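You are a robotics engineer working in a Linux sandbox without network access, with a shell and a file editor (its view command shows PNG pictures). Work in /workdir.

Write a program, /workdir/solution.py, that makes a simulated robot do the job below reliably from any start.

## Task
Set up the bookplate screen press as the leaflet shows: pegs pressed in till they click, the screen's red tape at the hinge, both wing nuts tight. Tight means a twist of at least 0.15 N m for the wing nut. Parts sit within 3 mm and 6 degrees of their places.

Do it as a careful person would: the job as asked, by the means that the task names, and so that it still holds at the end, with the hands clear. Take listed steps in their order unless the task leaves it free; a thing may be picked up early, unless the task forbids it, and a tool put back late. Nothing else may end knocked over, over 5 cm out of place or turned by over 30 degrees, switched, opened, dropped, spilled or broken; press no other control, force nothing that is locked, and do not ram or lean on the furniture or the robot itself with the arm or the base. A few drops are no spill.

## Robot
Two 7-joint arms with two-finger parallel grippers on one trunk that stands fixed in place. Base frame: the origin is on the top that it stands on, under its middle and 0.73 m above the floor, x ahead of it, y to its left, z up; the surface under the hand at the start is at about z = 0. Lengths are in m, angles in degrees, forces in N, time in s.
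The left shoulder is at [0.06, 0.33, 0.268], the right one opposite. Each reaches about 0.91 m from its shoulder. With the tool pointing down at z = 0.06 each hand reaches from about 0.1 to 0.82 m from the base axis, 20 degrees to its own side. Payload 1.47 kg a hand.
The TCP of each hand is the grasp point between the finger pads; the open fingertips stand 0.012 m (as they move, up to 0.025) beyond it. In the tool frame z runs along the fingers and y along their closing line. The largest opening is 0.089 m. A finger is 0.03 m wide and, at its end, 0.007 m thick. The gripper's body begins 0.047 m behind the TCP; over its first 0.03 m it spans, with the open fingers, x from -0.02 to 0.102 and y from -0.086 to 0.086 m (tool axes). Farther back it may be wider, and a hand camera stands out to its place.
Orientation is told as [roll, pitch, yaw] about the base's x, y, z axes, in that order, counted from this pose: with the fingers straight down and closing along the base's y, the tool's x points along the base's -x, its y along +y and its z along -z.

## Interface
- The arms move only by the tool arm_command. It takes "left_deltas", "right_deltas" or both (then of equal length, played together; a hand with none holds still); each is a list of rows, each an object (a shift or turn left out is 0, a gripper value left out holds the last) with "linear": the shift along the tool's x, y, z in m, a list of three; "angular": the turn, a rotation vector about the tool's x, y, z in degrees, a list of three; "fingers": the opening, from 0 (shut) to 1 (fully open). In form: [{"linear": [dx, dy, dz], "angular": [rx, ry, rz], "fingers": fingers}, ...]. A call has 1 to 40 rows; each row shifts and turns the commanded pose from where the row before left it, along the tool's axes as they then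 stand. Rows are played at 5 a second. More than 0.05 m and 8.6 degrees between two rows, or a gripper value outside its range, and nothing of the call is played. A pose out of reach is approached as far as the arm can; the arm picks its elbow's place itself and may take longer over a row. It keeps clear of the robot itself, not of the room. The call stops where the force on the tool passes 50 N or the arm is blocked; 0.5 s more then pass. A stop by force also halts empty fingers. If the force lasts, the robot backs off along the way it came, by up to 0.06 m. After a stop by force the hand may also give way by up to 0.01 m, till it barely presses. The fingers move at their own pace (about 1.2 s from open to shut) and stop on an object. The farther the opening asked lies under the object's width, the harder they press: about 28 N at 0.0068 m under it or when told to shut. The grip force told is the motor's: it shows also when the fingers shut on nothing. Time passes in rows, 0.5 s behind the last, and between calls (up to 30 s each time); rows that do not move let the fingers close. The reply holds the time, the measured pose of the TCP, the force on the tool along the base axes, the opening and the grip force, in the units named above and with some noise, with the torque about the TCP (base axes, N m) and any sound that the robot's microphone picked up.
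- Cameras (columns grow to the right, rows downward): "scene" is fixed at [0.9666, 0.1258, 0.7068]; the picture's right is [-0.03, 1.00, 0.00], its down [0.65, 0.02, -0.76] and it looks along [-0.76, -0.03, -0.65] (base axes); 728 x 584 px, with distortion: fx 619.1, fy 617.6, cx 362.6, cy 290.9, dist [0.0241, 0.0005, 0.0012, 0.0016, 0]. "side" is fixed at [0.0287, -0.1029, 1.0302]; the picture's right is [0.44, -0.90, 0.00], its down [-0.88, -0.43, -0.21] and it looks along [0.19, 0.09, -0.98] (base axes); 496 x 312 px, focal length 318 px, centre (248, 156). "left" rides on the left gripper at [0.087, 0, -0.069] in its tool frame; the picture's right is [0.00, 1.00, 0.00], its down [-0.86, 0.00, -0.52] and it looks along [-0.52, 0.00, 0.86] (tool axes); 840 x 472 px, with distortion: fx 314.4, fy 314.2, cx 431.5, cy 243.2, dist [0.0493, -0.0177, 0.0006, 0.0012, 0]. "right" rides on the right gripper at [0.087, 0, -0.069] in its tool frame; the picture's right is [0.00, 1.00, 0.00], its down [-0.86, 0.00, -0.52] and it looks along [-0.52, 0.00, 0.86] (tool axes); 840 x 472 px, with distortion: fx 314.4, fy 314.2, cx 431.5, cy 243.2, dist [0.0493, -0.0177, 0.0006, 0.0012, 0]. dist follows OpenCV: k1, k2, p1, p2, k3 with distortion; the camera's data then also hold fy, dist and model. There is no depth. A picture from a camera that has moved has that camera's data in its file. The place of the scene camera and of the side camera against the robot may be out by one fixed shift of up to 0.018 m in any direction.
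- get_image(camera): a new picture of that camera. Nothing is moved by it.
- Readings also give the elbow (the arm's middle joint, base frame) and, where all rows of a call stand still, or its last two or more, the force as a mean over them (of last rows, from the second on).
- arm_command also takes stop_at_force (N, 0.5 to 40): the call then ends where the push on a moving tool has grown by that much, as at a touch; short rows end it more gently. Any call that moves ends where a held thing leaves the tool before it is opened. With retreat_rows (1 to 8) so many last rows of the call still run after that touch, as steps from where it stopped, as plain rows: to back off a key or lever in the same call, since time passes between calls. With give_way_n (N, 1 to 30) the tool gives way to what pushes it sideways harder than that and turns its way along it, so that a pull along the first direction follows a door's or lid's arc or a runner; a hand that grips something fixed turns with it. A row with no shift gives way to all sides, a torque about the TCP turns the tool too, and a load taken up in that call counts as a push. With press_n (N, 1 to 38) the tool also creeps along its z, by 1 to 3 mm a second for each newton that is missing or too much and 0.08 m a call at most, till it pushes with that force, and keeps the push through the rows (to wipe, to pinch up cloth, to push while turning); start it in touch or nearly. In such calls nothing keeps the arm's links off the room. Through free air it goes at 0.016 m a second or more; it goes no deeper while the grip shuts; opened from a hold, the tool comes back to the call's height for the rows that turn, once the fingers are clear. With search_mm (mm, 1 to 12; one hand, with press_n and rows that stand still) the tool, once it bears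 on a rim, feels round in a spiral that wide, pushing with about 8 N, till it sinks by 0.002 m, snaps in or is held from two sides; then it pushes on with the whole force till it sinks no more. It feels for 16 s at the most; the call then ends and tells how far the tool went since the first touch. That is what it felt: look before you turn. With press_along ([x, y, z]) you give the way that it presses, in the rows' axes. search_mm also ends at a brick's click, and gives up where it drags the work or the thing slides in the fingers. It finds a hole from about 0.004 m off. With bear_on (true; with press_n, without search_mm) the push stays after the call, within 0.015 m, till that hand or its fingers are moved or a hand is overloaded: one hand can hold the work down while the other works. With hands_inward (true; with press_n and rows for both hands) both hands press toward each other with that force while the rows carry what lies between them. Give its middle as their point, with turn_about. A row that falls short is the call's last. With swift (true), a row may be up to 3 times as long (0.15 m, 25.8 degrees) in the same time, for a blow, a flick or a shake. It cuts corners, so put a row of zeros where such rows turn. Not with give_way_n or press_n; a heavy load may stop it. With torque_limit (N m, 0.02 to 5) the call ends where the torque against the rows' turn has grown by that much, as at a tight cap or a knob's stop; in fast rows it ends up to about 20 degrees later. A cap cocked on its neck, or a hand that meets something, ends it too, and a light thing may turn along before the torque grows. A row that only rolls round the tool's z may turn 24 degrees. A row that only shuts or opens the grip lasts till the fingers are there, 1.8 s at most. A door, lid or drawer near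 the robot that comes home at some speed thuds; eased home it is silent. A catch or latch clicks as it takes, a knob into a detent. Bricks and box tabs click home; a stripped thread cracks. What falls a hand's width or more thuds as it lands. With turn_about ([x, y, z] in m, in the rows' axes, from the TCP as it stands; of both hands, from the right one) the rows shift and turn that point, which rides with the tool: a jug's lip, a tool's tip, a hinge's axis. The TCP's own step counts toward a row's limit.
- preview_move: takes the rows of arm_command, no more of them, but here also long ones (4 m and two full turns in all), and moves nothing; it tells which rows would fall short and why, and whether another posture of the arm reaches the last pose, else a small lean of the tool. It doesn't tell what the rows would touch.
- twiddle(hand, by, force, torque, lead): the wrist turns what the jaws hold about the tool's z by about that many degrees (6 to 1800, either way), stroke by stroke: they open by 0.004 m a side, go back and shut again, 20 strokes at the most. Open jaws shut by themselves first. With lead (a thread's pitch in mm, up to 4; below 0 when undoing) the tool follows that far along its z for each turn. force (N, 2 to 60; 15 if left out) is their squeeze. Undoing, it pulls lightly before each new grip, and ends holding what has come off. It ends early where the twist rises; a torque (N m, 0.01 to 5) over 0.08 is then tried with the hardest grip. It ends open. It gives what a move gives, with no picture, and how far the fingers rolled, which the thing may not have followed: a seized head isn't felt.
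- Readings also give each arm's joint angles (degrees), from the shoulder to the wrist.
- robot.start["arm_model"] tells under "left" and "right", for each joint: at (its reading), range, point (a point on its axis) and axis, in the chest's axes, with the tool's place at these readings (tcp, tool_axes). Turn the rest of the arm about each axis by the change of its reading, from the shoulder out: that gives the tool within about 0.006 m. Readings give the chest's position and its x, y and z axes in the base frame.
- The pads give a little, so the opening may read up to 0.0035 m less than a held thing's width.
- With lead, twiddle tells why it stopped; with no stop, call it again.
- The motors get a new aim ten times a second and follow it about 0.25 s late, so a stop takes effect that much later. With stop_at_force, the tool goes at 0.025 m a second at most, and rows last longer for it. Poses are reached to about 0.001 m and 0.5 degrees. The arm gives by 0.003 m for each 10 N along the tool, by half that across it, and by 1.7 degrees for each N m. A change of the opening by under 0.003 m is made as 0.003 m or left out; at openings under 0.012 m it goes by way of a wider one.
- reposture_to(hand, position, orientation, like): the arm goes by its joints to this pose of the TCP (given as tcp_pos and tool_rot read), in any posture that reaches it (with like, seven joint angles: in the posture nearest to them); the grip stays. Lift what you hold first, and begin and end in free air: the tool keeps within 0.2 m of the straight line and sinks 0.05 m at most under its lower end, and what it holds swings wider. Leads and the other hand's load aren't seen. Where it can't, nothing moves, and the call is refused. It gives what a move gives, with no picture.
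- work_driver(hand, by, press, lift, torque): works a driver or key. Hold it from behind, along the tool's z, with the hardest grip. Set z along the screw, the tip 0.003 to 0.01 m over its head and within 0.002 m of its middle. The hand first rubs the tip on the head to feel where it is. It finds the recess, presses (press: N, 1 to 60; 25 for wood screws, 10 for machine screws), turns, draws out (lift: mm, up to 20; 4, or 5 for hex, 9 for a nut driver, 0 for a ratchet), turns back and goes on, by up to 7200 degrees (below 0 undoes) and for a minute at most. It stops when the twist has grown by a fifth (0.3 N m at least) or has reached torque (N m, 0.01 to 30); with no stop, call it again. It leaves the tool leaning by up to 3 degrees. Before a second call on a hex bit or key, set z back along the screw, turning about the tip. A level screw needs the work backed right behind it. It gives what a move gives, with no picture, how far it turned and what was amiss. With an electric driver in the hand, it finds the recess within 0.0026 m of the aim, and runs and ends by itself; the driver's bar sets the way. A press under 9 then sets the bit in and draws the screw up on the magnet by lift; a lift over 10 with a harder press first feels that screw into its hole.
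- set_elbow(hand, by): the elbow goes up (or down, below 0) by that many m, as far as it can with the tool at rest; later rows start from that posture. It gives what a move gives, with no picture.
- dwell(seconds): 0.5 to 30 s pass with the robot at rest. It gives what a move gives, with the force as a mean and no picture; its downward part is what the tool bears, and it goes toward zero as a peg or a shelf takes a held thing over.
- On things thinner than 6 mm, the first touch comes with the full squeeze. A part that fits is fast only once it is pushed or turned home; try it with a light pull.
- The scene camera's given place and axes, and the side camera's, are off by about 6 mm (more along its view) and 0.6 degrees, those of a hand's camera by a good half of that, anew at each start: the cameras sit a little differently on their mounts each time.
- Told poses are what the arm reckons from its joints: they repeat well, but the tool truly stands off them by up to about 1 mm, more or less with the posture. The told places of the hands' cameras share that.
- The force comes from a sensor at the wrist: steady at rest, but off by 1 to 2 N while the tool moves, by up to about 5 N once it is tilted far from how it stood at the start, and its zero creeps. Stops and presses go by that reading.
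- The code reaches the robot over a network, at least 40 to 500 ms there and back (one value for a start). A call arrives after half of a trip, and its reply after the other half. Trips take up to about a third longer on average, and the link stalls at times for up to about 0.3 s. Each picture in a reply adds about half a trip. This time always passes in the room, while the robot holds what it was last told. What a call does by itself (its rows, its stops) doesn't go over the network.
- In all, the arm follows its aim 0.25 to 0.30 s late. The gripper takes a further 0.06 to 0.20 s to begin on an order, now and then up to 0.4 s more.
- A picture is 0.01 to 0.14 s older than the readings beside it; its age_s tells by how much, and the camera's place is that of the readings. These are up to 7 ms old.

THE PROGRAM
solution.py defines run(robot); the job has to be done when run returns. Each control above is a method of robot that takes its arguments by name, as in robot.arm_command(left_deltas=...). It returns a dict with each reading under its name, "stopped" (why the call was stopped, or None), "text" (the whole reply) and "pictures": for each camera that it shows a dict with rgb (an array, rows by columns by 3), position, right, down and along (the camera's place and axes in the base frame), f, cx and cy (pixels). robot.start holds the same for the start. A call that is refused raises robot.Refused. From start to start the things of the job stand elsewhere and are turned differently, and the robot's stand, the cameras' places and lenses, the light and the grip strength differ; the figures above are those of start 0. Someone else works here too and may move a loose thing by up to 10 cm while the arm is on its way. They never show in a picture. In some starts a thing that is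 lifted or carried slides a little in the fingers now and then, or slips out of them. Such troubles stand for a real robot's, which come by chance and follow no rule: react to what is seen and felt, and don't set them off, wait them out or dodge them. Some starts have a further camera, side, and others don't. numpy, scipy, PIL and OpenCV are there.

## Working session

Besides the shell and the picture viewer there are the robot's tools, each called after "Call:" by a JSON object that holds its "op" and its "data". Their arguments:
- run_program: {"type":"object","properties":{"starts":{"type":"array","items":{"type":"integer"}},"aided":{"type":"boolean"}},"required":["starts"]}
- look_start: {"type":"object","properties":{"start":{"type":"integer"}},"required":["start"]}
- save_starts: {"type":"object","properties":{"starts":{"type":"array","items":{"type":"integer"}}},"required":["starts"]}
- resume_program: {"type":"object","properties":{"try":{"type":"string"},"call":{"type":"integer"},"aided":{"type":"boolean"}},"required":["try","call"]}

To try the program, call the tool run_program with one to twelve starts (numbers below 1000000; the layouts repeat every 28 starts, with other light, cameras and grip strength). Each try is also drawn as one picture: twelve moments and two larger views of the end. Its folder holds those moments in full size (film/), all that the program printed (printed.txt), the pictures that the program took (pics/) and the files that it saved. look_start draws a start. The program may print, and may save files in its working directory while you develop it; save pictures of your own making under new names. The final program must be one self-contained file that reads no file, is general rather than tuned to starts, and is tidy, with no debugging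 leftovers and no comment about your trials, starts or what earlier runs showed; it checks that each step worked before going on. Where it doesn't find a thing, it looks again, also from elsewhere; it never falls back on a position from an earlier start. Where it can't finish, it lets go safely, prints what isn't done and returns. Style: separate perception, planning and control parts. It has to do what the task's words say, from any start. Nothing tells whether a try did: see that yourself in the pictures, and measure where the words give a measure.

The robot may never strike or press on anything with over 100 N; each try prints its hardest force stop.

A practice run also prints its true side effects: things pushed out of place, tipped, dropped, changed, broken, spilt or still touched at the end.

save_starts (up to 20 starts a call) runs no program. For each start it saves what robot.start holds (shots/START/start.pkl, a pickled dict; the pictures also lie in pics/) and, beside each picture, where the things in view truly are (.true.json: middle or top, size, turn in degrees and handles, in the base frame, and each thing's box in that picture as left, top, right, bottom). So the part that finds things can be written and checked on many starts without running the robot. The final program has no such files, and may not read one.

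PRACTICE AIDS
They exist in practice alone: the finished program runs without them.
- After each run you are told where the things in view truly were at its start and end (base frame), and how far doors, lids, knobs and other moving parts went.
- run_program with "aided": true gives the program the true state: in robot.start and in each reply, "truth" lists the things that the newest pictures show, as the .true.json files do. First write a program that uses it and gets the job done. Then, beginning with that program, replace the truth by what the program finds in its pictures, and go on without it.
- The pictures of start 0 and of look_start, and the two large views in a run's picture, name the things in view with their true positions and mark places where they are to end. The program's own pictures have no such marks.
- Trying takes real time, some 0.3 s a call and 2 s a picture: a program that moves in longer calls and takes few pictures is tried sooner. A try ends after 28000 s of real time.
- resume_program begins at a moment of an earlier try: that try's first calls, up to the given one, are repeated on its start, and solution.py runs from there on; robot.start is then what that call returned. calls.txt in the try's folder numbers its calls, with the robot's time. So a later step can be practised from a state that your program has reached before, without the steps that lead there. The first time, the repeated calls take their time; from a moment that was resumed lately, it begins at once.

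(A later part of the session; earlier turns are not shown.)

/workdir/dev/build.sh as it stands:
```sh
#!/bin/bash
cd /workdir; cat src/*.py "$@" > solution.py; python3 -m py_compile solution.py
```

```bash
cd /workdir && cat src/50_job.py src/90_run.py
```

```text
# ======================================================================================
# The job
# ======================================================================================

class Scout:
    """Moves the cameras about to find the press and its parts."""

    def __init__(self, rig):
        self.rig, self.bench, self.looks = rig, rig.bench, 0

    def survey(self):
        """Maps the table, and takes some closer looks if parts are still missing then."""
        if not self.bench.loose:
            self._map_table()
        for _ in range(6):
            if any(self.bench.missing(kind) for kind in STEPS):
                self._look_further()

    def _map_table(self):
        """Finds the board, calibrates both cameras on it and looks over the whole table."""
        rig, bench = self.rig, self.bench
        for hand in sorted(rig.hands.values(), key=lambda hand: hand.sign * hand.pose[1, 3]):
            rig.park(hand)
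        views = self._find_board()
        for hand in reversed(rig.hands.values()):
            end = 0.5 + hand.sign * bench.board[1, 3]
            for y in np.linspace(0.1, end, int(np.ceil((end - 0.1) / 0.21)) + 1)[1:]:
                views.append(self._overview(hand, 0.28, y))
            self._calibrate(hand)
        for view in views:
            view.remount(view.camera.mount)
        bench.leaflet = leaflet_blocks(locate_leaflet(views, bench.board))
        bench.discover(views)

    def _overview(self, hand, x, y):
        self.rig.travel(hand, sight_pose((x, hand.sign * y, 0), 0.35, hand.sign * 90, 0))
        return self.rig.look(hand)

    def _find_board(self):
        views = []
        for x, y in ((0.3, 0.1), (0.33, 0.0), (0.27, 0.2)):
            views += [self._overview(hand, x, y) for hand in self.rig.hands.values()]
            for view in views[-2:]:
                if (board := spot_board(view)) is not None:
                    self.bench.set_board(board)
                    return views
        raise Trouble("the press board was not found")

    def _calibrate(self, hand):
        middle = transform(self.bench.board, RINGS.mean(0))
        away = middle - hand.kinematics.base
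        bearing = np.degrees(np.arctan2(away[1], away[0]))
        for distance in (0.23, 0.2):
            views = [self.rig.view_of(middle, distance, bearing + hand.sign * yaw, lean, [hand])
                     for yaw, lean in ((310, 10), (240, 35), (180, 0), (120, 35), (50, 0))]
            board = calibrate(hand.camera, list(filter(None, views)), self.bench.board)
            if board is not None:
                self.bench.board = board
                return
        raise Trouble(f"the {hand.side} camera could not be calibrated on the board's rings")

    def _look_further(self):
        """Takes a close look at an unsure thing, or else where the table has been seen least."""
        def reachable(points):
            return np.min([np.linalg.norm(points - hand.kinematics.base, axis=1)
                           for hand in self.rig.hands.values()], axis=0) < 0.78

        self.looks += 1
        unsure = [thing for thing in self.bench.loose if not thing.sure and thing.visits < 2]
        if unsure and self.looks % 3:
            thing = max(unsure, key=lambda thing: thing.score - thing.visits)
            thing.visits += 1
            target, distance = thing.middle, 0.19
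        else:
            target, distance = self.bench.next_to_see(reachable), 0.24
        if view := self.rig.view_of(target, distance, 137.5 * self.looks, 15):
            self.bench.review(view)

    def find(self, kind, looks):
        """Looks round till all things of a kind are surely known; tells whether they are."""
        for _ in range(looks):
            if self.bench.missing(kind):
                self._look_further()
        return not self.bench.missing(kind)


class Handler:
    """Picks things up, passes them on and lays them down."""
    HEAVIEST = 6.0

    def __init__(self, rig):
        self.rig, self.bench = rig, rig.bench

    def pick_up(self, thing, plan):
        """Grasps a thing; returns the hand, or None if a close look calls for another plan."""
        rig, hand = self.rig, self.rig.hands[plan.side]
        view = rig.approach(plan)
        if not (present := self.bench.remeasure(thing, view)):
            rig.shunned.append(plan.tool)
        self.bench.review(view)
        choices = all_round(thing.kind, [plan.grasp])
        plan = present and rig.planner(hand, thing).pick(thing, choices, near=plan.tool)
        if not plan or thing not in self.bench.loose:
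            return None
        hand.grip(plan.opening)
        if abs(thing.roll) > 5:     # the lower wing's tip lies right on the table
            plan.tool = raised(plan.tool, -1 * MM)
        with rig.risking(plan.tool):
            self._grasp(hand, thing, plan)
            self._lift(hand, thing, plan)
        return hand

    def _lift(self, hand, thing, plan):
        """Lifts a grasped thing; it is put back if something heavy comes along."""
        start, (first, second) = hand.aim, way_out(hand.aim)
        self.bench.loose.remove(thing)
        hand.move(first, step=5 * MM)
        if hand.force[2] < -self.HEAVIEST:
            hand.move(start, step=5 * MM)
            self.bench.loose.append(thing)
            hand.let_go(plan.opening)
            raise Trouble(f"the {thing.kind.name} is caught on something")
        if plan.draws_back:
            hand.move(second)
        hand.check_load()

    @staticmethod
    def _grasp(hand, thing, plan):
        hand.take(plan.tool, plan.grasp, thing.kind.name)
        off = difference(plan.tool, hand.pose)[0] * (1, 0, 1)
        hand.load = Load(thing.kind, invert(plan.tool @ shift(*off)) @ thing.pose, hand.opening,
                         thing.pose)

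    def hand_over(self, giver, seat):
        """Passes what a hand holds to the other, in a grasp that can seat it; returns that hand."""
        rig, taker, load = self.rig, self.rig.other(giver), giver.load
        plans = plan_handover(rig.planner(giver), rig.planner(taker), load, seat)
        if not plans:
            raise Trouble(f"the hands cannot meet to pass the {load.kind.name}")
        give, take = plans
        on_part = invert(give.tool @ load.pose) @ take.tool
        rig.travel(giver, give.tool, give.joints)
        views = [rig.measure_load(giver)]
        pose = offered = giver.pose @ load.pose
        rig.move(taker, backed(pose @ on_part, 2 * STAND_OFF), take.joints)
        taker.grip(take.opening)
        for distance in (2 * STAND_OFF, STAND_OFF, 15 * MM):
            if len(views) > 1 and taker.advance(backed(pose @ on_part, distance)):
                raise Trouble("the hands touched each other")
            views.append(rig.look(taker))
            pose = fit_offered(views, load.kind, offered)
        self._grasp(taker, Thing(load.kind, pose), replace(take, tool=pose @ on_part))
        giver.load, taker.load.rest = None, seat
        giver.grip(give.opening)
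        giver.move(backed(giver.aim, 20 * MM), step=5 * MM)
        giver.follow([backed(giver.aim, 2 * STAND_OFF - 20 * MM)])
        taker.rest()
        taker.check_load()
        return taker

    def lay_down(self, hand):
        """Lays what a hand holds on a new, free place, if possible the same way up as before."""
        rig, load, planner = self.rig, hand.load, self.rig.planner(hand)
        places = free_places(rig.planners(), self.bench, load.kind, load.rest[:3, 3])
        plan = (planner.set_down(load, load.rest, *places)
                or planner.set_down(load, DOWN @ load.pose, *places))
        if not plan:
            raise Trouble(f"there is no place to lay the {load.kind.name} down")
        with rig.risking(plan.tool):
            rig.travel(hand, way_out(plan.tool)[-1], plan.joints)
        hand.rest()
        hand.advance(raised(plan.tool, LIFT))
        hand.check_load()
        hand.lower(plan.tool, 2.0)
        thing = Thing(load.kind, hand.pose @ load.pose)
        self.bench.loose.append(thing)
        hand.let_go(plan.opening)
        view = rig.look(hand)
        self.bench.remeasure(thing, view)
        self.bench.review(view)

    def set_aside(self, thing):
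        """Lays a thing so that it is easy to get at; tells whether it can be picked up at all."""
        plan = plan_shift(self.rig.planners(thing), thing)
        if plan and (hand := self.pick_up(thing, plan)):
            tipped = easiest(rightings(thing), hand.pose) @ thing.pose
            hand.load.rest = rigid(tipped[:3, :3], thing.middle)
            self.lay_down(hand)
        return bool(plan)

    def clear(self, hand):
        """Backs a hand off after some trouble, and lays down what it still holds."""
        if hand.load:
            hand.rest()
            if hand.has_lost_load:
                self.bench.lose(hand.load.kind, hand.pose[:3, 3])
                hand.load = None
        if hand.load:
            if hand.pose[2, 3] < 0.16 and hand.advance(raised(hand.aim, 35 * MM)):
                hand.advance(backed(hand.aim, STAND_OFF))
            self.lay_down(hand)
        elif hand.pose[2, 3] < 0.2:
            hand.advance(backed(hand.aim, STAND_OFF))

    def release(self, hand):
        """Lowers what a hand holds onto whatever is under it and lets go."""
        if hand.load:
            self.bench.lose(hand.load.kind, hand.pose[:3, 3])
            hand.advance(raised(hand.aim, -hand.aim[2, 3]))
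            hand.let_go(hand.opening + 10 * MM)


class Setter:
    """Sets parts into their seats on the press and makes them fast."""
    PEG_PUSH, SCREEN_PUSH = 40.0, 4.0
    TORQUE = 0.35

    def __init__(self, rig):
        self.rig, self.bench = rig, rig.bench

    def place(self, hand, seat):
        """Brings what a hand holds into a seat and leaves it there."""
        kind = hand.load.kind
        try:
            plan = self._insert(hand, seat)
        except Trouble:
            beside = np.linalg.norm((hand.pose - self.bench.board @ seat)[:2, 3])
            if not hand.has_lost_load or beside > 0.14:
                raise
            print(f"The {kind.name} slipped out of the fingers over its place.")
            return self._check_fallen(hand, seat)
        part = self.bench.add_part(kind, seat)
        part.pose = invert(self.bench.board) @ plan.tool @ hand.load.pose
        self._leave(hand, part, plan)

    def _leave(self, hand, part, plan):
        """Lets go of a part and checks it; a peg or the screen is first pushed home."""
        try:
            if part.kind is SCREEN:
                part.fast = hand.slide(self.bench.board[:3, 0], self.SCREEN_PUSH)
            elif part.kind in PEGS:
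                if not hand.clicked:
                    hand.lower(plan.tool, self.PEG_PUSH)
                part.fast = hand.clicked
        finally:
            hand.let_go(plan.opening)
        self.confirm(part, hand, part.fast and part.kind in PEGS)

    def _check_fallen(self, hand, seat):
        """Checks whether a part that slipped out over its seat has fallen into it."""
        kind, hand.load = hand.load.kind, None
        hand.advance(raised(hand.aim, 25 * MM))
        hand.grip(MAX_OPENING / 2)
        self.confirm(self.bench.add_part(kind, seat), hand)

    def _insert(self, hand, seat):
        """Feels for the seat with what a hand holds; returns the plan with the tool's last goal."""
        load, kind = hand.load, hand.load.kind
        plan, board = self._hover(hand, seat)
        height = kind.rims[0]
        for radius in (1.1 * MM, 1.7 * MM, 2.4 * MM):
            for offset in probe_offsets(radius):
                goal = nearest(seating_tools(load, board @ seat), hand.aim)
                aim = shift(*turn("z", heading(goal, 1) - 90)[:2, :2] @ offset) @ goal
                hand.move(raised(aim, height + 2.5 * MM))
                hand.settle()
                hand.rest()
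                hand.check_load()
                height = hand.lower(aim, 5.0)
                if kind.play + 1.5 * MM < height < kind.rims[0] - 0.5 * MM and not hand.clicked:
                    height = hand.lower(aim, 12.0)
                if height < kind.entry or hand.clicked:
                    return replace(plan, tool=aim)
                hand.move(raised(aim, height + 2.5 * MM))
                if not offset.any():
                    excess = height - kind.rims[0]
                    if excess > 1 * MM:
                        load.pose = invert(goal) @ raised(goal @ load.pose, -excess)
                        height -= excess
                    board = self._measure(hand, height_known=excess > -0.5 * MM)
        raise Trouble(f"the {kind.name} did not go into its place")

    def _hover(self, hand, seat):
        """Holds a part over its seat; returns the plan and the board's pose as seen from there."""
        load = hand.load
        for _ in range(3):
            plan = self.rig.planner(hand).put(load, self.bench.board @ seat)
            if not plan:
                raise Trouble(f"the {load.kind.name} cannot be seated as it is held")
            self.rig.travel(hand, raised(plan.tool, load.kind.rims[0] + HOVER), plan.joints)
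            board = self._measure(hand)
            goal = nearest(seating_tools(load, board @ seat), plan.tool)
            if close(goal, plan.tool, 5 * MM, 5):
                return plan, board
        raise Trouble(f"the {load.kind.name} does not keep still in the fingers")

    def _measure(self, hand, height_known=False):
        """Measures the held part and the board; returns the board's pose."""
        view = self.rig.measure_load(hand, height_known)
        board = self.bench.measure_board([view], hand.load_blocks())
        if board is None:
            raise Trouble("the press board does not show")
        return board

    def confirm(self, part, hand=None, felt=False):
        """Checks that a part is in its seat, by the votes of views from several sides.

        A hand that is over it takes the first view. A click or a firm twist counts as one vote.
        """
        middle, lead = transform(self.bench.board, part.middle), int(felt)
        yaw = heading(hand.pose) + 180 if hand else 0
        for swerve in (0, 90, 270, 45, 180):
            if hand and not swerve:
                view = self.rig.look(hand)
            else:
                view = self.rig.view_of(middle, 0.17 + part.kind.shape.radius, yaw + swerve, 25)
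            if view:
                lead += 1 if self.bench.inspect(part, view) else -1
            if abs(lead) == 2:
                break
        if lead < 1:
            self.bench.fitted.remove(part)
            self.bench.lose(part.kind, middle)
            raise Trouble(f"the {part.kind.name} is not in its place")

    def _come_over(self, part, plan):
        """Brings a hand near a part in its seat and measures both it and the board from there."""
        hand = self.rig.hands[plan.side]
        if not self.bench.inspect(part, self.rig.approach(plan)):
            self.confirm(part, hand)
            self.rig.shunned.append(plan.tool)
            raise Trouble(f"the {part.kind.name} did not show clearly")
        return hand

    def push_home(self, part):
        """Takes a new hold of a part that is not quite home in its seat and pushes it there."""
        kind = part.kind
        proud = Thing(kind, raised(self.bench.board @ part.seat, kind.play))
        plan = cheapest_of(planner.pick(proud, all_round(kind, kind.puts))
                           for planner in self.rig.planners(part))
        if not plan:
            raise Trouble(f"no hand can get at the {kind.name}")
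        hand = self._come_over(part, plan)
        tool = self.bench.board @ part.seat @ invert(proud.pose) @ plan.tool
        hand.take(raised(tool, kind.play), plan.grasp, kind.name)
        hand.relax()
        self._leave(hand, part, replace(plan, tool=tool))
        if not part.fast:
            raise Trouble(f"the {kind.name} did not go home")

    def tighten(self, nut):
        """Runs a wing nut down its stud by half turns till it takes the torque."""
        rig, bench = self.rig, self.bench
        plan = rig.handiest(planner.screw(bench.board @ nut.seat) for planner in rig.planners(nut))
        if not plan:
            raise Trouble("no hand can turn the wing nut")

        def hold():
            """The tool pose that holds the nut as it stands now."""
            angle = (heading(plan.tool) - heading(bench.board @ nut.pose) + 90) % 180 - 90
            axis = transform(bench.board, nut.seat[:3, 3])
            return shift(*axis[:2] - plan.tool[:2, 3], nut.height) @ plan.tool @ turn("z", angle)

        hand = self._come_over(nut, replace(plan, tool=hold()))
        hand.move(raised(hold(), STAND_OFF))
        hand.take(hold(), NUT_GRIP, NUT.name)
        try:
            tight = self._run_down(hand, plan.tool)
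        finally:
            hand.let_go(WING_ROOM)
        self.confirm(nut, hand, tight)
        nut.fast = tight and nut.height < 3 * MM
        if not nut.fast:
            raise Trouble(f"the wing nut is not tight, {nut.height / MM:.1f} mm above its seat")

    def _run_down(self, hand, middle):
        """Turns a held nut by strokes about a middle pose; tells whether it took the torque."""
        def rest_of_stroke():
            return 90 - difference(middle, hand.aim)[1][2]

        for stroke in range(20):
            hand.relax(3.0 if stroke < 2 else 1.0)
            if (hand.roll(rest_of_stroke(), THREAD_LEAD, 0.8 * self.TORQUE)
                    and hand.wrench(rest_of_stroke() + 10, self.TORQUE)):
                return True
            hand.regrip(-180, WING_ROOM)
        return False


class Job:
    """Sets the parts on the press one after the other."""
    ATTEMPTS = 16

    def __init__(self, robot):
        self.rig = Rig(robot)
        self.bench, self.scout = self.rig.bench, Scout(self.rig)
        self.handler, self.setter = Handler(self.rig), Setter(self.rig)
        self.troubles = Trouble, robot.Refused, ValueError, cv2.error
        self.looked_under = False

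    def steps(self):
        """Each step's name with the action that does it."""
        yield "finding the press and its parts", self.scout.survey
        for kind in STEPS:
            for number, seat in enumerate(kind.seats, 1):
                name = f"{kind.name} {number}" if len(kind.seats) > 1 else kind.name
                yield name, partial(self.install, kind, seat)

    def attempt(self, name, action):
        """Tries a step till it works; tells whether it did."""
        for _ in range(self.ATTEMPTS):
            try:
                action()
                return True
            except self.troubles as trouble:
                print(f"{name}: {trouble}")
                self.recover()
        return False

    def install(self, kind, seat):
        """Sets a part into a seat and makes it fast, going on from where a try broke off."""
        if part := self.bench.part_in(seat):
            self.setter.confirm(part)
        else:
            if kind is SCREEN:
                self.make_room(kind, self.bench.board @ seat)
            self.setter.place(self.fetch(kind, self.bench.board @ seat), seat)
        part = self.bench.part_in(seat)
        if not part.fast:
            (self.setter.tighten if kind is NUT else self.setter.push_home)(part)

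    def fetch(self, kind, seat):
        """Gets a thing of a kind into a grasp that can seat it; returns the hand.

        One that has fallen onto something is taken first, since it may be in the way.
        """
        for hand in self.rig.hands.values():
            if hand.load:
                self.handler.clear(hand)
        for _ in range(8):
            self.search(kind)
            wanted = self.bench.known(kind)
            wanted = [thing for thing in wanted if thing.floor and thing.sure] or wanted
            plans = {thing: plan for thing in wanted
                     if (plan := plan_fetch(self.rig.planners(thing), thing, seat))}
            if not plans:
                self.make_way(wanted, seat)
                continue
            thing = min(plans, key=lambda thing: (not thing.sure, plans[thing].cost))
            if hand := self.handler.pick_up(thing, plans[thing]):
                return self.handler.hand_over(hand, seat) if plans[thing].passed_on else hand
        raise Trouble(f"no {kind.name} could be picked up")

    def search(self, kind):
        """Looks for the missing things of a kind; they may lie under a fallen squeegee."""
        if not self.scout.find(kind, 6):
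            for thing in self.bench.known(SQUEEGEE):
                if slant(thing.pose) > 45 and not self.looked_under:
                    self.looked_under = True
                    self.bench.doubt(thing.middle)
                    self.handler.set_aside(thing)
            if not self.scout.find(kind, 16) and not self.bench.known(kind):
                raise Trouble(f"no {kind.name} was found")

    def make_room(self, kind, seat):
        """Moves the things at which no hand could get once a part is in a seat."""
        def shut_in(thing):
            return not plan_shift(self.rig.planners(thing, kind.shape.blocks(seat)), thing)

        later = STEPS[STEPS.index(kind) + 1:]
        for _ in range(4):
            things = [thing for thing in self.bench.loose if thing.kind in later and thing.sure]
            if not any(map(self.handler.set_aside, filter(shut_in, things))):
                break

    def make_way(self, wanted, seat):
        """Moves a thing that cannot be fetched from where it lies, or else what is in the way."""
        kind = wanted[0].kind
        seatable = any(planner.put(nominal_load(kind, grasp), seat)
                       for planner in self.rig.planners() for grasp in kind.puts)
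        places = np.array([thing.middle for thing in wanted] if seatable else [seat[:3, 3]])
        neighbours = {thing: min(block.distance(places).min() for block in thing.blocks)
                      for thing in self.bench.loose if thing.kind.seats}
        for thing in sorted(neighbours, key=neighbours.get):
            if neighbours[thing] < 0.1 and self.handler.set_aside(thing):
                return
        for thing in wanted:
            self.bench.forget(thing)
        raise Trouble(f"no hand can bring the {kind.name} from where it lies to its place")

    def recover(self):
        """Brings both hands clear and empty, so that a step can begin anew."""
        for hand in sorted(self.rig.hands.values(), key=lambda hand: bool(hand.load)):
            for remedy in (self.handler.clear,) * 3 + (self.handler.release,):
                try:
                    remedy(hand)
                    break
                except self.troubles as trouble:
                    print(f"clearing the {hand.side} hand: {trouble}")

    def finish(self):
        """Parks both hands."""
        for hand in self.rig.hands.values():
            self.attempt(f"parking the {hand.side} hand", partial(self.rig.park, hand))


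def run(robot):
    job = Job(robot)
    steps = list(job.steps())
    while steps and job.attempt(*steps[0]):
        steps.pop(0)
    job.finish()
    print("Not done: " + ", ".join(name for name, _ in steps) if steps else "The press is set up.")
```

```bash
cd /workdir && dev/build.sh && python3 dev/lint.py -l; grep -n "open(\|pickle\|truth\|/workdir" solution.py; wc solution.py
```

```text
undefined self in top
undefined points in top
undefined enters in top
undefined leaves in top
no attribute part.tolist 2046
  2821  15397 132024 solution.py
```

Call:
{"op": "run_program", "data": {"starts": [271,272,273,274,275,276,277,278,279,280,281,282]}}

```text
start 271: the program ran to its end; ended at 1389 s after 1137 calls; force stops 0; side effects: none; picture: runs/045_start271/film.png
truly, at the start (base frame, m): teal platen middle [0.149, 0.449, 0.006], turned -92.0 degrees; bookplate screen middle [0.402, 0.403, 0.01], turned -90.0 degrees; red clamp jaw middle [0.193, 0.266, 0.005], turned 125.0 degrees; white spacer middle [0.164, -0.242, 0.005], turned -40.0 degrees; red clamp jaw middle [0.357, 0.585, 0.005], turned -166.0 degrees; white spacer middle [0.493, 0.018, 0.005], turned -42.0 degrees; small squeegee middle [0.173, 0.071, 0.026], turned -78.0 degrees; yellow register peg middle [0.362, -0.006, 0.016], turned -86.0 degrees; yellow register peg middle [0.365, -0.05, 0.016], turned -86.0 degrees; yellow register peg middle [0.368, -0.094, 0.016], turned -86.0 degrees; black rest peg middle [0.098, 0.0, 0.008], turned -109.0 degrees; black rest peg middle [0.241, -0.001, 0.008], turned 31.0 degrees; wing nut middle [0.45, -0.005, 0.007], turned 174.0 degrees; wing nut middle [0.465, -0.138, 0.007], turned -106.0 degrees; hinge bar middle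 [0.427, 0.18, 0.034], turned to -0.0 degrees (shut 0.0, open 70.0); leaflet middle [0.617, 0.197, 0.133], turned -90.0 degrees
truly, at the end (base frame, m): teal platen middle [0.335, 0.179, 0.026], turned 90.0 degrees; bookplate screen middle [0.335, 0.18, 0.044], turned -90.0 degrees; red clamp jaw middle [0.419, 0.126, 0.048], turned -94.0 degrees; white spacer middle [0.425, 0.125, 0.067], turned 92.0 degrees; red clamp jaw middle [0.419, 0.236, 0.048], turned -94.0 degrees; white spacer middle [0.426, 0.235, 0.067], turned -136.0 degrees; small squeegee middle [0.324, 0.07, 0.046], turned -90.0 degrees; wing nut middle [0.425, 0.125, 0.081], turned -104.0 degrees; wing nut middle [0.425, 0.235, 0.081], turned -151.0 degrees; jaw rest middle [0.257, 0.4, 0.013], turned -90.0 degrees
truly, parts that move: hinge bar turns from 0 (shut) to 70 (open) degrees: -0 at the start, -0 to 0.3 on the way, 0.2 at the end
The press is set up.

start 272: the program ran to its end; ended at 1494 s after 1123 calls; force stops 0; side effects: none; picture: runs/045_start272/film.png
truly, at the start (base frame, m): teal platen middle [0.189, 0.564, 0.006], turned 148.0 degrees; bookplate screen middle [0.403, 0.384, 0.01], turned -83.0 degrees; red clamp jaw middle [0.256, 0.379, 0.02], turned -54.0 degrees; white spacer middle [0.352, -0.246, 0.005], turned 140.0 degrees; red clamp jaw middle [0.498, 0.103, 0.005], turned -12.0 degrees; white spacer middle [0.533, -0.261, 0.005], turned 107.0 degrees; small squeegee middle [0.374, -0.111, 0.026], turned -124.0 degrees; yellow register peg middle [0.253, -0.061, 0.016], turned -90.0 degrees; yellow register peg middle [0.253, -0.105, 0.016], turned -90.0 degrees; yellow register peg middle [0.276, -0.266, 0.007], turned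 -145.0 degrees; black rest peg middle [0.207, -0.083, 0.016], turned -90.0 degrees; black rest peg middle [0.207, -0.127, 0.016], turned -90.0 degrees; wing nut middle [0.466, -0.085, 0.007], turned -49.0 degrees; wing nut middle [0.478, -0.212, 0.007], turned -110.0 degrees; hinge bar middle [0.427, 0.13, 0.034], turned to -0.0 degrees (shut 0.0, open 70.0); screen press board middle [0.356, 0.12, 0.02], turned -90.0 degrees
truly, at the end (base frame, m): bookplate screen middle [0.335, 0.129, 0.044], turned -90.0 degrees; red clamp jaw middle [0.419, 0.184, 0.048], turned -91.0 degrees; white spacer middle [0.425, 0.185, 0.067], turned 128.0 degrees; red clamp jaw middle [0.419, 0.075, 0.048], turned -94.0 degrees; white spacer middle [0.424, 0.075, 0.067], turned 126.0 degrees; small squeegee middle [0.323, 0.019, 0.046], turned 90.0 degrees; yellow register peg middle [0.371, 0.104, 0.022], turned 91.0 degrees; yellow register peg middle [0.372, 0.154, 0.022], turned 88.0 degrees; black rest peg middle [0.27, 0.198, 0.022], turned -93.0 degrees; black rest peg middle [0.269, 0.062, 0.022], turned 28.0 degrees; wing nut middle [0.425, 0.074, 0.081], turned -99.0 degrees; wing nut middle [0.425, 0.184, 0.081], turned 43.0 degrees; jaw rest middle [0.243, 0.377, 0.013], turned -84.0 degrees
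truly, parts that move: hinge bar turns from 0 (shut) to 70 (open) degrees: -0 at the start, -0 to 0.2 on the way, 0.2 at the end
spacer 2: no spacer was found
The press is set up.

start 273: the program ran to its end; ended at 1712 s after 1239 calls; force stops 0; side effects: none; picture: runs/045_start273/film.png
truly, at the start (base frame, m): teal platen middle [0.325, 0.264, 0.006], turned -165.0 degrees; bookplate screen middle [0.404, 0.065, 0.01], turned 95.0 degrees; red clamp jaw middle [0.102, -0.064, 0.005], turned 10.0 degrees; white spacer middle [0.193, -0.305, 0.005], turned 14.0 degrees; red clamp jaw middle [0.188, -0.064, 0.005], turned -97.0 degrees; white spacer middle [0.431, -0.605, 0.005], turned 75.0 degrees; small squeegee middle [0.369, -0.427, 0.026], turned 174.0 degrees; yellow register peg middle [0.44, -0.329, 0.007], turned -64.0 degrees; yellow register peg middle [0.296, -0.417, 0.016], turned -90.0 degrees; yellow register peg middle [0.296, -0.461, 0.016], turned -90.0 degrees; black rest peg middle [0.25, -0.395, 0.016], turned -90.0 degrees; black rest peg middle [0.25, -0.439, 0.016], turned -90.0 degrees; wing nut middle [0.453, -0.379, 0.007], turned -45.0 degrees; wing nut middle [0.551, -0.406, 0.007], turned -41.0 degrees; hinge bar middle [0.427, -0.17, 0.034], turned to -0.0 degrees (shut 0.0, open 70.0); leaflet middle [0.612, -0.141, 0.133], turned -89.0 degrees
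truly, at the end (base frame, m): teal platen middle [0.334, -0.17, 0.026], turned -90.0 degrees; bookplate screen middle [0.335, -0.17, 0.045], turned -90.0 degrees; red clamp jaw middle [0.419, -0.224, 0.048], turned -94.0 degrees; white spacer middle [0.424, -0.225, 0.067], turned -132.0 degrees; red clamp jaw middle [0.42, -0.114, 0.048], turned -93.0 degrees; white spacer middle [0.425, -0.115, 0.067], turned 180.0 degrees; small squeegee middle [0.324, -0.28, 0.046], turned -90.0 degrees; wing nut middle [0.425, -0.115, 0.081], turned -40.0 degrees; wing nut middle [0.424, -0.225, 0.081], turned -96.0 degrees; peg rack middle [0.288, -0.441, 0.011], turned -90.0 degrees; screen press board middle [0.355, -0.18, 0.02], turned -90.0 degrees
truly, parts that move: hinge bar turns from 0 (shut) to 70 (open) degrees: -0 at the start, -0 to 0.3 on the way, 0.3 at the end
jaw 2: the left hand did not reach its goal
wing nut 2: the fingers were held up on their way to the wing nut
squeegee: the squeegee slipped out of the fingers
squeegee: the squeegee slipped out of the fingers
The press is set up.

start 274: the program ran to its end; ended at 1438 s after 1163 calls; force stops 0; side effects: none; picture: runs/045_start274/film.png
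truly, at the start (base frame, m): teal platen middle [0.237, 0.501, 0.006], turned 27.0 degrees; bookplate screen middle [0.415, 0.336, 0.01], turned -3.0 degrees; red clamp jaw middle [0.186, 0.185, 0.005], turned 88.0 degrees; white spacer middle [0.201, 0.1, 0.005], turned 99.0 degrees; red clamp jaw middle [0.138, 0.238, 0.005], turned -18.0 degrees; white spacer middle [0.131, -0.031, 0.005], turned 165.0 degrees; small squeegee middle [0.49, -0.174, 0.026], turned 84.0 degrees; yellow register peg middle [0.305, -0.059, 0.016], turned -90.0 degrees; yellow register peg middle [0.305, -0.103, 0.016], turned -90.0 degrees; yellow register peg middle [0.305, -0.147, 0.016], turned -90.0 degrees; black rest peg middle [0.196, 0.021, 0.008], turned -91.0 degrees; black rest peg middle [0.092, -0.095, 0.008], turned -82.0 degrees; wing nut middle [0.41, -0.102, 0.007], turned -75.0 degrees; wing nut middle [0.516, -0.073, 0.007], turned 29.0 degrees; peg rack middle [0.297, -0.127, 0.011], turned -90.0 degrees; hinge bar middle [0.427, 0.13, 0.034], turned to -0.0 degrees (shut 0.0, open 70.0)
truly, at the end (base frame, m): teal platen middle [0.335, 0.13, 0.026], turned 89.0 degrees; bookplate screen middle [0.335, 0.13, 0.045], turned -90.0 degrees; red clamp jaw middle [0.42, 0.185, 0.048], turned -94.0 degrees; white spacer middle [0.425, 0.184, 0.067], turned -121.0 degrees; red clamp jaw middle [0.418, 0.075, 0.048], turned -95.0 degrees; white spacer middle [0.423, 0.074, 0.067], turned 136.0 degrees; small squeegee middle [0.324, 0.019, 0.046], turned 89.0 degrees; black rest peg middle [0.27, 0.198, 0.022], turned 141.0 degrees; wing nut middle [0.425, 0.184, 0.081], turned -113.0 degrees; wing nut middle [0.424, 0.074, 0.081], turned -164.0 degrees; jaw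 rest middle [0.257, 0.35, 0.013], turned -90.0 degrees
truly, parts that move: hinge bar turns from 0 (shut) to 70 (open) degrees: -0 at the start, -0 to 0.3 on the way, 0.3 at the end
yellow peg 1: the yellow peg slipped out of the fingers
black peg 2: the fingers did not close on the black peg
squeegee: the squeegee slipped out of the fingers
The press is set up.

start 275: the program ran to its end; ended at 1364 s after 990 calls; force stops 0; side effects: none; picture: runs/045_start275/film.png
truly, at the start (base frame, m): teal platen middle [0.426, 0.314, 0.006], turned 32.0 degrees; bookplate screen middle [0.402, 0.153, 0.01], turned -99.0 degrees; red clamp jaw middle [0.17, -0.009, 0.005], turned -174.0 degrees; white spacer middle [0.17, -0.208, 0.005], turned -133.0 degrees; red clamp jaw middle [0.094, 0.112, 0.005], turned -174.0 degrees; white spacer middle [0.186, -0.306, 0.005], turned -11.0 degrees; small squeegee middle [0.432, -0.221, 0.026], turned -89.0 degrees; yellow register peg middle [0.317, -0.288, 0.016], turned -88.0 degrees; yellow register peg middle [0.319, -0.332, 0.016], turned -88.0 degrees; yellow register peg middle [0.32, -0.376, 0.016], turned -88.0 degrees; black rest peg middle [0.272, -0.311, 0.016], turned -88.0 degrees; black rest peg middle [0.132, -0.403, 0.008], turned -35.0 degrees; wing nut middle [0.43, -0.265, 0.007], turned -64.0 degrees; wing nut middle [0.498, -0.36, 0.01], turned -63.0 degrees; hinge bar middle [0.427, -0.07, 0.034], turned to -0.0 degrees (shut 0.0, open 70.0); leaflet middle [0.631, -0.062, 0.133], turned -89.0 degrees
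truly, at the end (base frame, m): teal platen middle [0.335, -0.07, 0.026], turned -90.0 degrees; bookplate screen middle [0.335, -0.071, 0.045], turned -90.0 degrees; red clamp jaw middle [0.42, -0.016, 0.049], turned -90.0 degrees; white spacer middle [0.425, -0.016, 0.067], turned -135.0 degrees; red clamp jaw middle [0.419, -0.125, 0.049], turned -92.0 degrees; white spacer middle [0.424, -0.126, 0.067], turned -19.0 degrees; small squeegee middle [0.325, -0.18, 0.046], turned -90.0 degrees; black rest peg middle [0.27, -0.002, 0.023], turned -90.0 degrees; wing nut middle [0.425, -0.126, 0.082], turned 34.0 degrees; wing nut middle [0.425, -0.016, 0.082], turned -125.0 degrees; peg rack middle [0.312, -0.356, 0.011], turned -88.0 degrees; jaw rest middle [0.257, 0.15, 0.013], turned -90.0 degrees
truly, parts that move: hinge bar turns from 0 (shut) to 70 (open) degrees: -0 at the start, -0 to 0.4 on the way, 0.4 at the end
wing nut 2: the left hand was stopped in row 1 (left hand): the held thing left the tool; the commanded pose is now the measured one
The press is set up.

start 276: the program ran to its end; ended at 1951 s after 1156 calls; force stops 0; side effects: none; picture: runs/045_start276/film.png
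truly, at the start (base frame, m): teal platen middle [0.177, 0.251, 0.006], turned -80.0 degrees; bookplate screen middle [0.493, 0.139, 0.01], turned 70.0 degrees; red clamp jaw middle [0.164, 0.027, 0.005], turned 41.0 degrees; white spacer middle [0.172, -0.145, 0.005], turned 33.0 degrees; red clamp jaw middle [0.167, 0.143, 0.005], turned -178.0 degrees; white spacer middle [0.173, -0.265, 0.005], turned 97.0 degrees; small squeegee middle [0.4, -0.411, 0.026], turned -177.0 degrees; yellow register peg middle [0.322, -0.346, 0.016], turned -91.0 degrees; yellow register peg middle [0.321, -0.39, 0.016], turned -91.0 degrees; yellow register peg middle [0.32, -0.434, 0.016], turned -91.0 degrees; black rest peg middle [0.215, -0.371, 0.008], turned -94.0 degrees; black rest peg middle [0.275, -0.411, 0.016], turned -91.0 degrees; wing nut middle [0.485, -0.334, 0.007], turned -16.0 degrees; wing nut middle [0.476, -0.459, 0.01], turned -67.0 degrees; peg rack middle [0.313, -0.414, 0.011], turned -91.0 degrees; hinge bar middle [0.427, -0.17, 0.034], turned to -0.0 degrees (shut 0.0, open 70.0)
truly, at the end (base frame, m): teal platen middle [0.336, -0.172, 0.026], turned 89.0 degrees; bookplate screen middle [0.337, -0.172, 0.045], turned -91.0 degrees; red clamp jaw middle [0.422, -0.118, 0.048], turned -95.0 degrees; white spacer middle [0.427, -0.119, 0.067], turned -56.0 degrees; red clamp jaw middle [0.419, -0.228, 0.049], turned -92.0 degrees; white spacer middle [0.425, -0.23, 0.067], turned 95.0 degrees; small squeegee middle [0.324, -0.282, 0.046], turned -91.0 degrees; yellow register peg middle [0.337, -0.119, 0.022], turned -63.0 degrees; yellow register peg middle [0.372, -0.198, 0.022], turned -79.0 degrees; yellow register peg middle [0.373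, -0.148, 0.022], turned 149.0 degrees; black rest peg middle [0.27, -0.239, 0.023], turned 155.0 degrees; black rest peg middle [0.272, -0.103, 0.023], turned -89.0 degrees; wing nut middle [0.425, -0.229, 0.081], turned 27.0 degrees; wing nut middle [0.427, -0.119, 0.081], turned -59.0 degrees; peg rack middle [0.313, -0.414, 0.011], turned -91.0 degrees; screen press board middle [0.357, -0.183, 0.02], turned -91.0 degrees
truly, parts that move: hinge bar turns from 0 (shut) to 70 (open) degrees: -0 at the start, -0 to 0.4 on the way, 0.4 at the end
platen: the right hand was stopped in row 4 (right hand): the held thing left the tool; the commanded pose is now the measured one
squeegee: the squeegee is not in its place
squeegee: no hand can bring the squeegee from where it lies to its place
squeegee: the squeegee slipped out of the fingers
squeegee: no hand can bring the squeegee from where it lies to its place
The press is set up.

start 277: the program ran to its end; ended at 1471 s after 1104 calls; force stops 0; side effects: none; picture: runs/045_start277/film.png
truly, at the start (base frame, m): teal platen middle [0.169, 0.504, 0.006], turned 143.0 degrees; bookplate screen middle [0.395, 0.367, 0.01], turned 4.0 degrees; red clamp jaw middle [0.11, 0.155, 0.005], turned 49.0 degrees; white spacer middle [0.464, -0.241, 0.005], turned -42.0 degrees; red clamp jaw middle [0.173, 0.064, 0.005], turned 26.0 degrees; white spacer middle [0.635, -0.13, 0.005], turned -115.0 degrees; small squeegee middle [0.137, -0.162, 0.026], turned -133.0 degrees; yellow register peg middle [0.305, -0.059, 0.016], turned -90.0 degrees; yellow register peg middle [0.407, -0.031, 0.007], turned 143.0 degrees; yellow register peg middle [0.305, -0.147, 0.016], turned -90.0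 degrees; black rest peg middle [0.169, -0.024, 0.008], turned -15.0 degrees; black rest peg middle [0.203, -0.129, 0.008], turned -81.0 degrees; wing nut middle [0.458, -0.029, 0.007], turned -101.0 degrees; wing nut middle [0.452, -0.091, 0.007], turned 5.0 degrees; hinge bar middle [0.427, 0.13, 0.034], turned to -0.0 degrees (shut 0.0, open 70.0); leaflet middle [0.629, 0.13, 0.133], turned -90.0 degrees
truly, at the end (base frame, m): teal platen middle [0.335, 0.129, 0.026], turned -90.0 degrees; bookplate screen middle [0.336, 0.13, 0.044], turned -90.0 degrees; red clamp jaw middle [0.42, 0.186, 0.048], turned -94.0 degrees; white spacer middle [0.425, 0.185, 0.067], turned -129.0 degrees; red clamp jaw middle [0.419, 0.076, 0.048], turned -93.0 degrees; white spacer middle [0.424, 0.075, 0.067], turned -138.0 degrees; small squeegee middle [0.325, 0.02, 0.046], turned -90.0 degrees; black rest peg middle [0.27, 0.198, 0.022], turned 134.0 degrees; black rest peg middle [0.27, 0.062, 0.022], turned 108.0 degrees; wing nut middle [0.425, 0.075, 0.081], turned -157.0 degrees; wing nut middle [0.425, 0.185, 0.081], turned -118.0 degrees; jaw rest middle [0.257, 0.35, 0.013], turned -90.0 degrees
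truly, parts that move: hinge bar turns from 0 (shut) to 70 (open) degrees: -0 at the start, -0 to 0.3 on the way, 0.2 at the end
The press is set up.

start 278: the program ran to its end; ended at 1526 s after 1006 calls; force stops 0; side effects: none; picture: runs/045_start278/film.png
truly, at the start (base frame, m): teal platen middle [0.372, 0.57, 0.006], turned 128.0 degrees; bookplate screen middle [0.409, 0.343, 0.01], turned -92.0 degrees; red clamp jaw middle [0.146, 0.236, 0.005], turned -63.0 degrees; white spacer middle [0.149, -0.129, 0.005], turned 50.0 degrees; red clamp jaw middle [0.146, 0.122, 0.005], turned -179.0 degrees; white spacer middle [0.502, -0.213, 0.005], turned 20.0 degrees; small squeegee middle [0.424, -0.125, 0.026], turned -86.0 degrees; yellow register peg middle [0.31, -0.034, 0.016], turned -91.0 degrees; yellow register peg middle [0.309, -0.078, 0.016], turned -91.0 degrees; yellow register peg middle [0.429, -0.244, 0.007], turned -11.0 degrees; black rest peg middle [0.264, -0.055, 0.016], turned -91.0 degrees; black rest peg middle [0.263, -0.099, 0.016], turned -91.0 degrees; wing nut middle [0.444, -0.041, 0.007], turned 71.0 degrees; wing nut middle [0.59, -0.161, 0.007], turned -9.0 degrees; hinge bar middle [0.427, 0.13, 0.034], turned to -0.0 degrees (shut 0.0, open 70.0); screen press board middle [0.356, 0.12, 0.02], turned -90.0 degrees
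truly, at the end (base frame, m): teal platen middle [0.335, 0.13, 0.026], turned -90.0 degrees; bookplate screen middle [0.336, 0.13, 0.044], turned -90.0 degrees; red clamp jaw middle [0.42, 0.075, 0.048], turned -92.0 degrees; white spacer middle [0.425, 0.074, 0.067], turned 18.0 degrees; red clamp jaw middle [0.42, 0.186, 0.048], turned -94.0 degrees; white spacer middle [0.425, 0.185, 0.067], turned -35.0 degrees; small squeegee middle [0.324, 0.02, 0.046], turned -90.0 degrees; yellow register peg middle [0.372, 0.105, 0.022], turned 89.0 degrees; yellow register peg middle [0.372, 0.155, 0.022], turned 87.0 degrees; yellow register peg middle [0.335, 0.184, 0.022], turned -86.0 degrees; black rest peg middle [0.27, 0.198, 0.022], turned -46.0 degrees; black rest peg middle [0.27, 0.062, 0.022], turned 27.0 degrees; wing nut middle [0.425, 0.185, 0.081], turned -133.0 degrees; wing nut middle [0.425, 0.075, 0.081], turned 16.0 degrees; jaw rest middle [0.257, 0.35, 0.013], turned -90.0 degrees
truly, parts that move: hinge bar turns from 0 (shut) to 70 (open) degrees: -0 at the start, -0 to 0.2 on the way, 0.1 at the end
The press is set up.

start 279: the program ran to its end; ended at 1584 s after 1100 calls; force stops 0; side effects: none; picture: runs/045_start279/film.png
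truly, at the start (base frame, m): teal platen middle [0.363, 0.572, 0.006], turned 148.0 degrees; bookplate screen middle [0.338, 0.39, 0.01], turned -89.0 degrees; red clamp jaw middle [-0.002, 0.418, 0.005], turned -82.0 degrees; white spacer middle [0.146, 0.113, 0.005], turned -79.0 degrees; red clamp jaw middle [0.123, 0.23, 0.005], turned -39.0 degrees; white spacer middle [0.478, -0.133, 0.005], turned 107.0 degrees; small squeegee middle [0.48, -0.226, 0.026], turned -88.0 degrees; yellow register peg middle [0.302, -0.003, 0.016], turned -97.0 degrees; yellow register peg middle [0.297, -0.047, 0.016], turned -97.0 degrees; yellow register peg middle [0.292, -0.091, 0.016], turned -97.0 degrees; black rest peg middle [0.058, 0.083, 0.008], turned 118.0 degrees; black rest peg middle [0.081, -0.041, 0.008], turned -56.0 degrees; wing nut middle [0.406, 0.02, 0.01], turned -108.0 degrees; wing nut middle [0.396, -0.079, 0.007], turned -24.0 degrees; leaflet middle [0.564, 0.109, 0.133], turned -88.0 degrees; peg rack middle [0.287, -0.07, 0.011], turned -97.0 degrees
truly, at the end (base frame, m): teal platen middle [0.285, 0.179, 0.026], turned 90.0 degrees; bookplate screen middle [0.286, 0.18, 0.044], turned -90.0 degrees; red clamp jaw middle [0.37, 0.235, 0.048], turned -93.0 degrees; white spacer middle [0.375, 0.235, 0.067], turned -110.0 degrees; red clamp jaw middle [0.37, 0.125, 0.048], turned -93.0 degrees; white spacer middle [0.375, 0.125, 0.067], turned -102.0 degrees; small squeegee middle [0.275, 0.07, 0.046], turned -90.0 degrees; black rest peg middle [0.22, 0.248, 0.022], turned -115.0 degrees; wing nut middle [0.375, 0.125, 0.081], turned 83.0 degrees; wing nut middle [0.375, 0.235, 0.081], turned -153.0 degrees; jaw rest middle [0.207,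 0.4, 0.013], turned -90.0 degrees; screen press board middle [0.306, 0.17, 0.02], turned -90.0 degrees; hinge bar middle [0.377, 0.18, 0.034], turned to 0.2 degrees (shut 0.0, open 70.0)
truly, parts that move: hinge bar turns from 0 (shut) to 70 (open) degrees: -0 at the start, -0 to 0.2 on the way, 0.2 at the end
The press is set up.

start 280: the program ran to its end; ended at 1493 s after 892 calls; force stops 1, the hardest at 67 N; side effects: none; picture: runs/045_start280/film.png
truly, at the start (base frame, m): teal platen middle [0.218, 0.487, 0.006], turned -98.0 degrees; bookplate screen middle [0.411, 0.359, 0.01], turned -90.0 degrees; red clamp jaw middle [0.102, 0.18, 0.005], turned -146.0 degrees; white spacer middle [0.499, -0.184, 0.005], turned -28.0 degrees; red clamp jaw middle [0.19, 0.162, 0.005], turned -69.0 degrees; white spacer middle [0.194, 0.081, 0.005], turned 175.0 degrees; small squeegee middle [0.384, -0.07, 0.026], turned -94.0 degrees; yellow register peg middle [0.302, -0.05, 0.016], turned -95.0 degrees; yellow register peg middle [0.298, -0.093, 0.016], turned -95.0 degrees; yellow register peg middle [0.172, -0.217, 0.007], turned -94.0 degrees; black rest peg middle [0.254, -0.067, 0.016], turned -95.0 degrees; black rest peg middle [0.136, -0.044, 0.008], turned 10.0 degrees; wing nut middle [0.483, -0.033, 0.01], turned -74.0 degrees; wing nut middle [0.405, -0.156, 0.007], turned -163.0 degrees; leaflet middle [0.625, 0.13, 0.133], turned -92.0 degrees; hinge bar middle [0.427, 0.13, 0.034], turned to -0.0 degrees (shut 0.0, open 70.0)
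truly, at the end (base frame, m): teal platen middle [0.281, -0.093, 0.04], turned 28.0 degrees; bookplate screen middle [0.202, 0.084, 0.017], turned -152.0 degrees; red clamp jaw middle [0.45, -0.164, 0.005], turned 23.0 degrees; white spacer middle [0.478, -0.18, 0.005], turned -31.0 degrees; red clamp jaw middle [0.377, -0.303, 0.012], turned -97.0 degrees; small squeegee middle [0.318, -0.107, 0.008], turned -47.0 degrees; yellow register peg middle [0.32, -0.115, 0.037], turned -144.0 degrees; yellow register peg middle [0.276, -0.138, 0.037], turned 20.0 degrees; yellow register peg middle [0.329, -0.069, 0.035], turned 40.0 degrees; black rest peg middle [0.311, -0.005, 0.032], turned -155.0 degrees; black rest peg middle [0.191, -0.068, 0.032], turned 58.0 degrees; wing nut middle [0.35, -0.033, 0.007], turned 30.0 degrees; wing nut middle [0.42, -0.168, 0.007], turned 33.0 degrees; jaw rest middle [0.257, 0.35, 0.013], turned -90.0 degrees; peg rack middle [0.205, -0.195, 0.011], turned -68.0 degrees; hinge bar middle [0.324, -0.174, 0.053], turned to -0.0 degrees (shut 0.0, open 70.0)
truly, parts that move: hinge bar turns from 0 (shut) to 70 (open) degrees: -0 at the start, -0 to 55.2 on the way, -0 at the end
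jaw 1: the right hand did not reach its goal
The jaw slipped out of the fingers over its place.
jaw 1: the jaw is not in its place
jaw 1: no hand can bring the jaw from where it lies to its place
jaw 1: no hand can bring the jaw from where it lies to its place
jaw 1: no hand can bring the jaw from where it lies to its place
jaw 1: no hand can bring the jaw from where it lies to its place
jaw 1: the jaw is caught on something
jaw 1: the jaw is caught on something
jaw 1: the right hand was stopped in row 3 (right hand): the held thing left the tool; the commanded pose is now the measured one
clearing the right hand: the right hand did not reach its goal
clearing the right hand: the right hand did not reach its goal
clearing the right hand: the jaw slipped out of the fingers
jaw 1: the press board does not show
jaw 1: the press board does not show
jaw 1: the left hand did not reach its goal
jaw 1: the left hand was stopped (left hand): the force on the tool passed its limit at 67 N (the readings are from after the stop); the commanded pose is now the measured one
jaw 1: the fingers were held up on their way to the jaw
jaw 1: the fingers were held up on their way to the jaw
jaw 1: the fingers were held up on their way to the jaw
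Not done: jaw 1, jaw 2, spacer 1, spacer 2, wing nut 1, wing nut 2, squeegee

start 281: the program ran to its end; ended at 1729 s after 1042 calls; force stops 0; side effects: none; picture: runs/045_start281/film.png
truly, at the start (base frame, m): teal platen middle [0.153, 0.223, 0.006], turned 94.0 degrees; bookplate screen middle [0.422, 0.391, 0.01], turned 7.0 degrees; red clamp jaw middle [0.128, 0.414, 0.005], turned -113.0 degrees; white spacer middle [0.206, -0.181, 0.005], turned 143.0 degrees; red clamp jaw middle [0.126, 0.026, 0.005], turned 31.0 degrees; white spacer middle [0.231, -0.076, 0.005], turned 1.0 degrees; small squeegee middle [0.448, -0.324, 0.026], turned 97.0 degrees; yellow register peg middle [0.345, -0.085, 0.016], turned -89.0 degrees; yellow register peg middle [0.128, -0.116, 0.007], turned -27.0 degrees; yellow register peg middle [0.346, -0.173, 0.016], turned -89.0 degrees; black rest peg middle [0.182, 0.014, 0.008], turned 13.0 degrees; black rest peg middle [0.077, -0.062, 0.008], turned -28.0 degrees; wing nut middle [0.446, -0.142, 0.007], turned -128.0 degrees; wing nut middle [0.527, -0.17, 0.007], turned 68.0 degrees; hinge bar middle [0.427, 0.08, 0.034], turned to -0.0 degrees (shut 0.0, open 70.0); screen press board middle [0.356, 0.07, 0.02], turned -90.0 degrees
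truly, at the end (base frame, m): teal platen middle [0.335, 0.079, 0.026], turned 90.0 degrees; bookplate screen middle [0.335, 0.08, 0.044], turned -90.0 degrees; red clamp jaw middle [0.419, 0.025, 0.048], turned -93.0 degrees; white spacer middle [0.424, 0.134, 0.067], turned 112.0 degrees; red clamp jaw middle [0.42, 0.135, 0.048], turned -93.0 degrees; white spacer middle [0.424, 0.024, 0.067], turned 71.0 degrees; small squeegee middle [0.325, -0.031, 0.046], turned 90.0 degrees; yellow register peg middle [0.335, 0.133, 0.022], turned -92.0 degrees; black rest peg middle [0.27, 0.148, 0.022], turned 132.0 degrees; black rest peg middle [0.269, 0.012, 0.022], turned 103.0 degrees; wing nut middle [0.425, 0.134, 0.081], turned -155.0 degrees; wing nut middle [0.425, 0.024, 0.081], turned 30.0 degrees; jaw rest middle [0.257, 0.3, 0.013], turned -90.0 degrees
truly, parts that move: hinge bar turns from 0 (shut) to 70 (open) degrees: -0 at the start, -0 to 0.2 on the way, 0.2 at the end
The press is set up.

start 282: the program ran to its end; ended at 1579 s after 1241 calls; force stops 0; side effects: none; picture: runs/045_start282/film.png
truly, at the start (base frame, m): teal platen middle [0.307, 0.589, 0.006], turned 16.0 degrees; bookplate screen middle [0.415, 0.41, 0.01], turned -88.0 degrees; red clamp jaw middle [0.182, 0.604, 0.005], turned 167.0 degrees; white spacer middle [0.445, -0.175, 0.005], turned -97.0 degrees; red clamp jaw middle [0.168, 0.339, 0.005], turned -102.0 degrees; white spacer middle [0.197, 0.262, 0.005], turned 112.0 degrees; small squeegee middle [0.589, -0.116, 0.026], turned -35.0 degrees; yellow register peg middle [0.396, -0.01, 0.007], turned -163.0 degrees; yellow register peg middle [0.309, -0.041, 0.016], turned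 -91.0 degrees; yellow register peg middle [0.308, -0.085, 0.016], turned -91.0 degrees; black rest peg middle [0.263, -0.018, 0.016], turned -91.0 degrees; black rest peg middle [0.109, -0.026, 0.008], turned 164.0 degrees; wing nut middle [0.464, 0.002, 0.007], turned -164.0 degrees; wing nut middle [0.408, -0.101, 0.007], turned 38.0 degrees; hinge bar middle [0.427, 0.18, 0.034], turned to -0.0 degrees (shut 0.0, open 70.0); screen press board middle [0.356, 0.17, 0.02], turned -90.0 degrees
truly, at the end (base frame, m): teal platen middle [0.335, 0.18, 0.026], turned 90.0 degrees; bookplate screen middle [0.336, 0.181, 0.045], turned -90.0 degrees; red clamp jaw middle [0.42, 0.236, 0.048], turned -93.0 degrees; white spacer middle [0.426, 0.236, 0.067], turned -62.0 degrees; red clamp jaw middle [0.42, 0.127, 0.049], turned -93.0 degrees; white spacer middle [0.425, 0.126, 0.067], turned 61.0 degrees; small squeegee middle [0.325, 0.07, 0.046], turned 90.0 degrees; black rest peg middle [0.27, 0.112, 0.023], turned 17.0 degrees; wing nut middle [0.426, 0.126, 0.081], turned 15.0 degrees; wing nut middle [0.425, 0.236, 0.081], turned -107.0 degrees; jaw rest middle [0.257, 0.4, 0.013], turned -90.0 degrees
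truly, parts that move: hinge bar turns from 0 (shut) to 70 (open) degrees: -0 at the start, -0 to 0.4 on the way, 0.4 at the end
yellow peg 2: the yellow peg slipped out of the fingers
black peg 2: the black peg slipped out of the fingers
black peg 2: the fingers did not close on the black peg
squeegee: the squeegee slipped out of the fingers
The press is set up.
```

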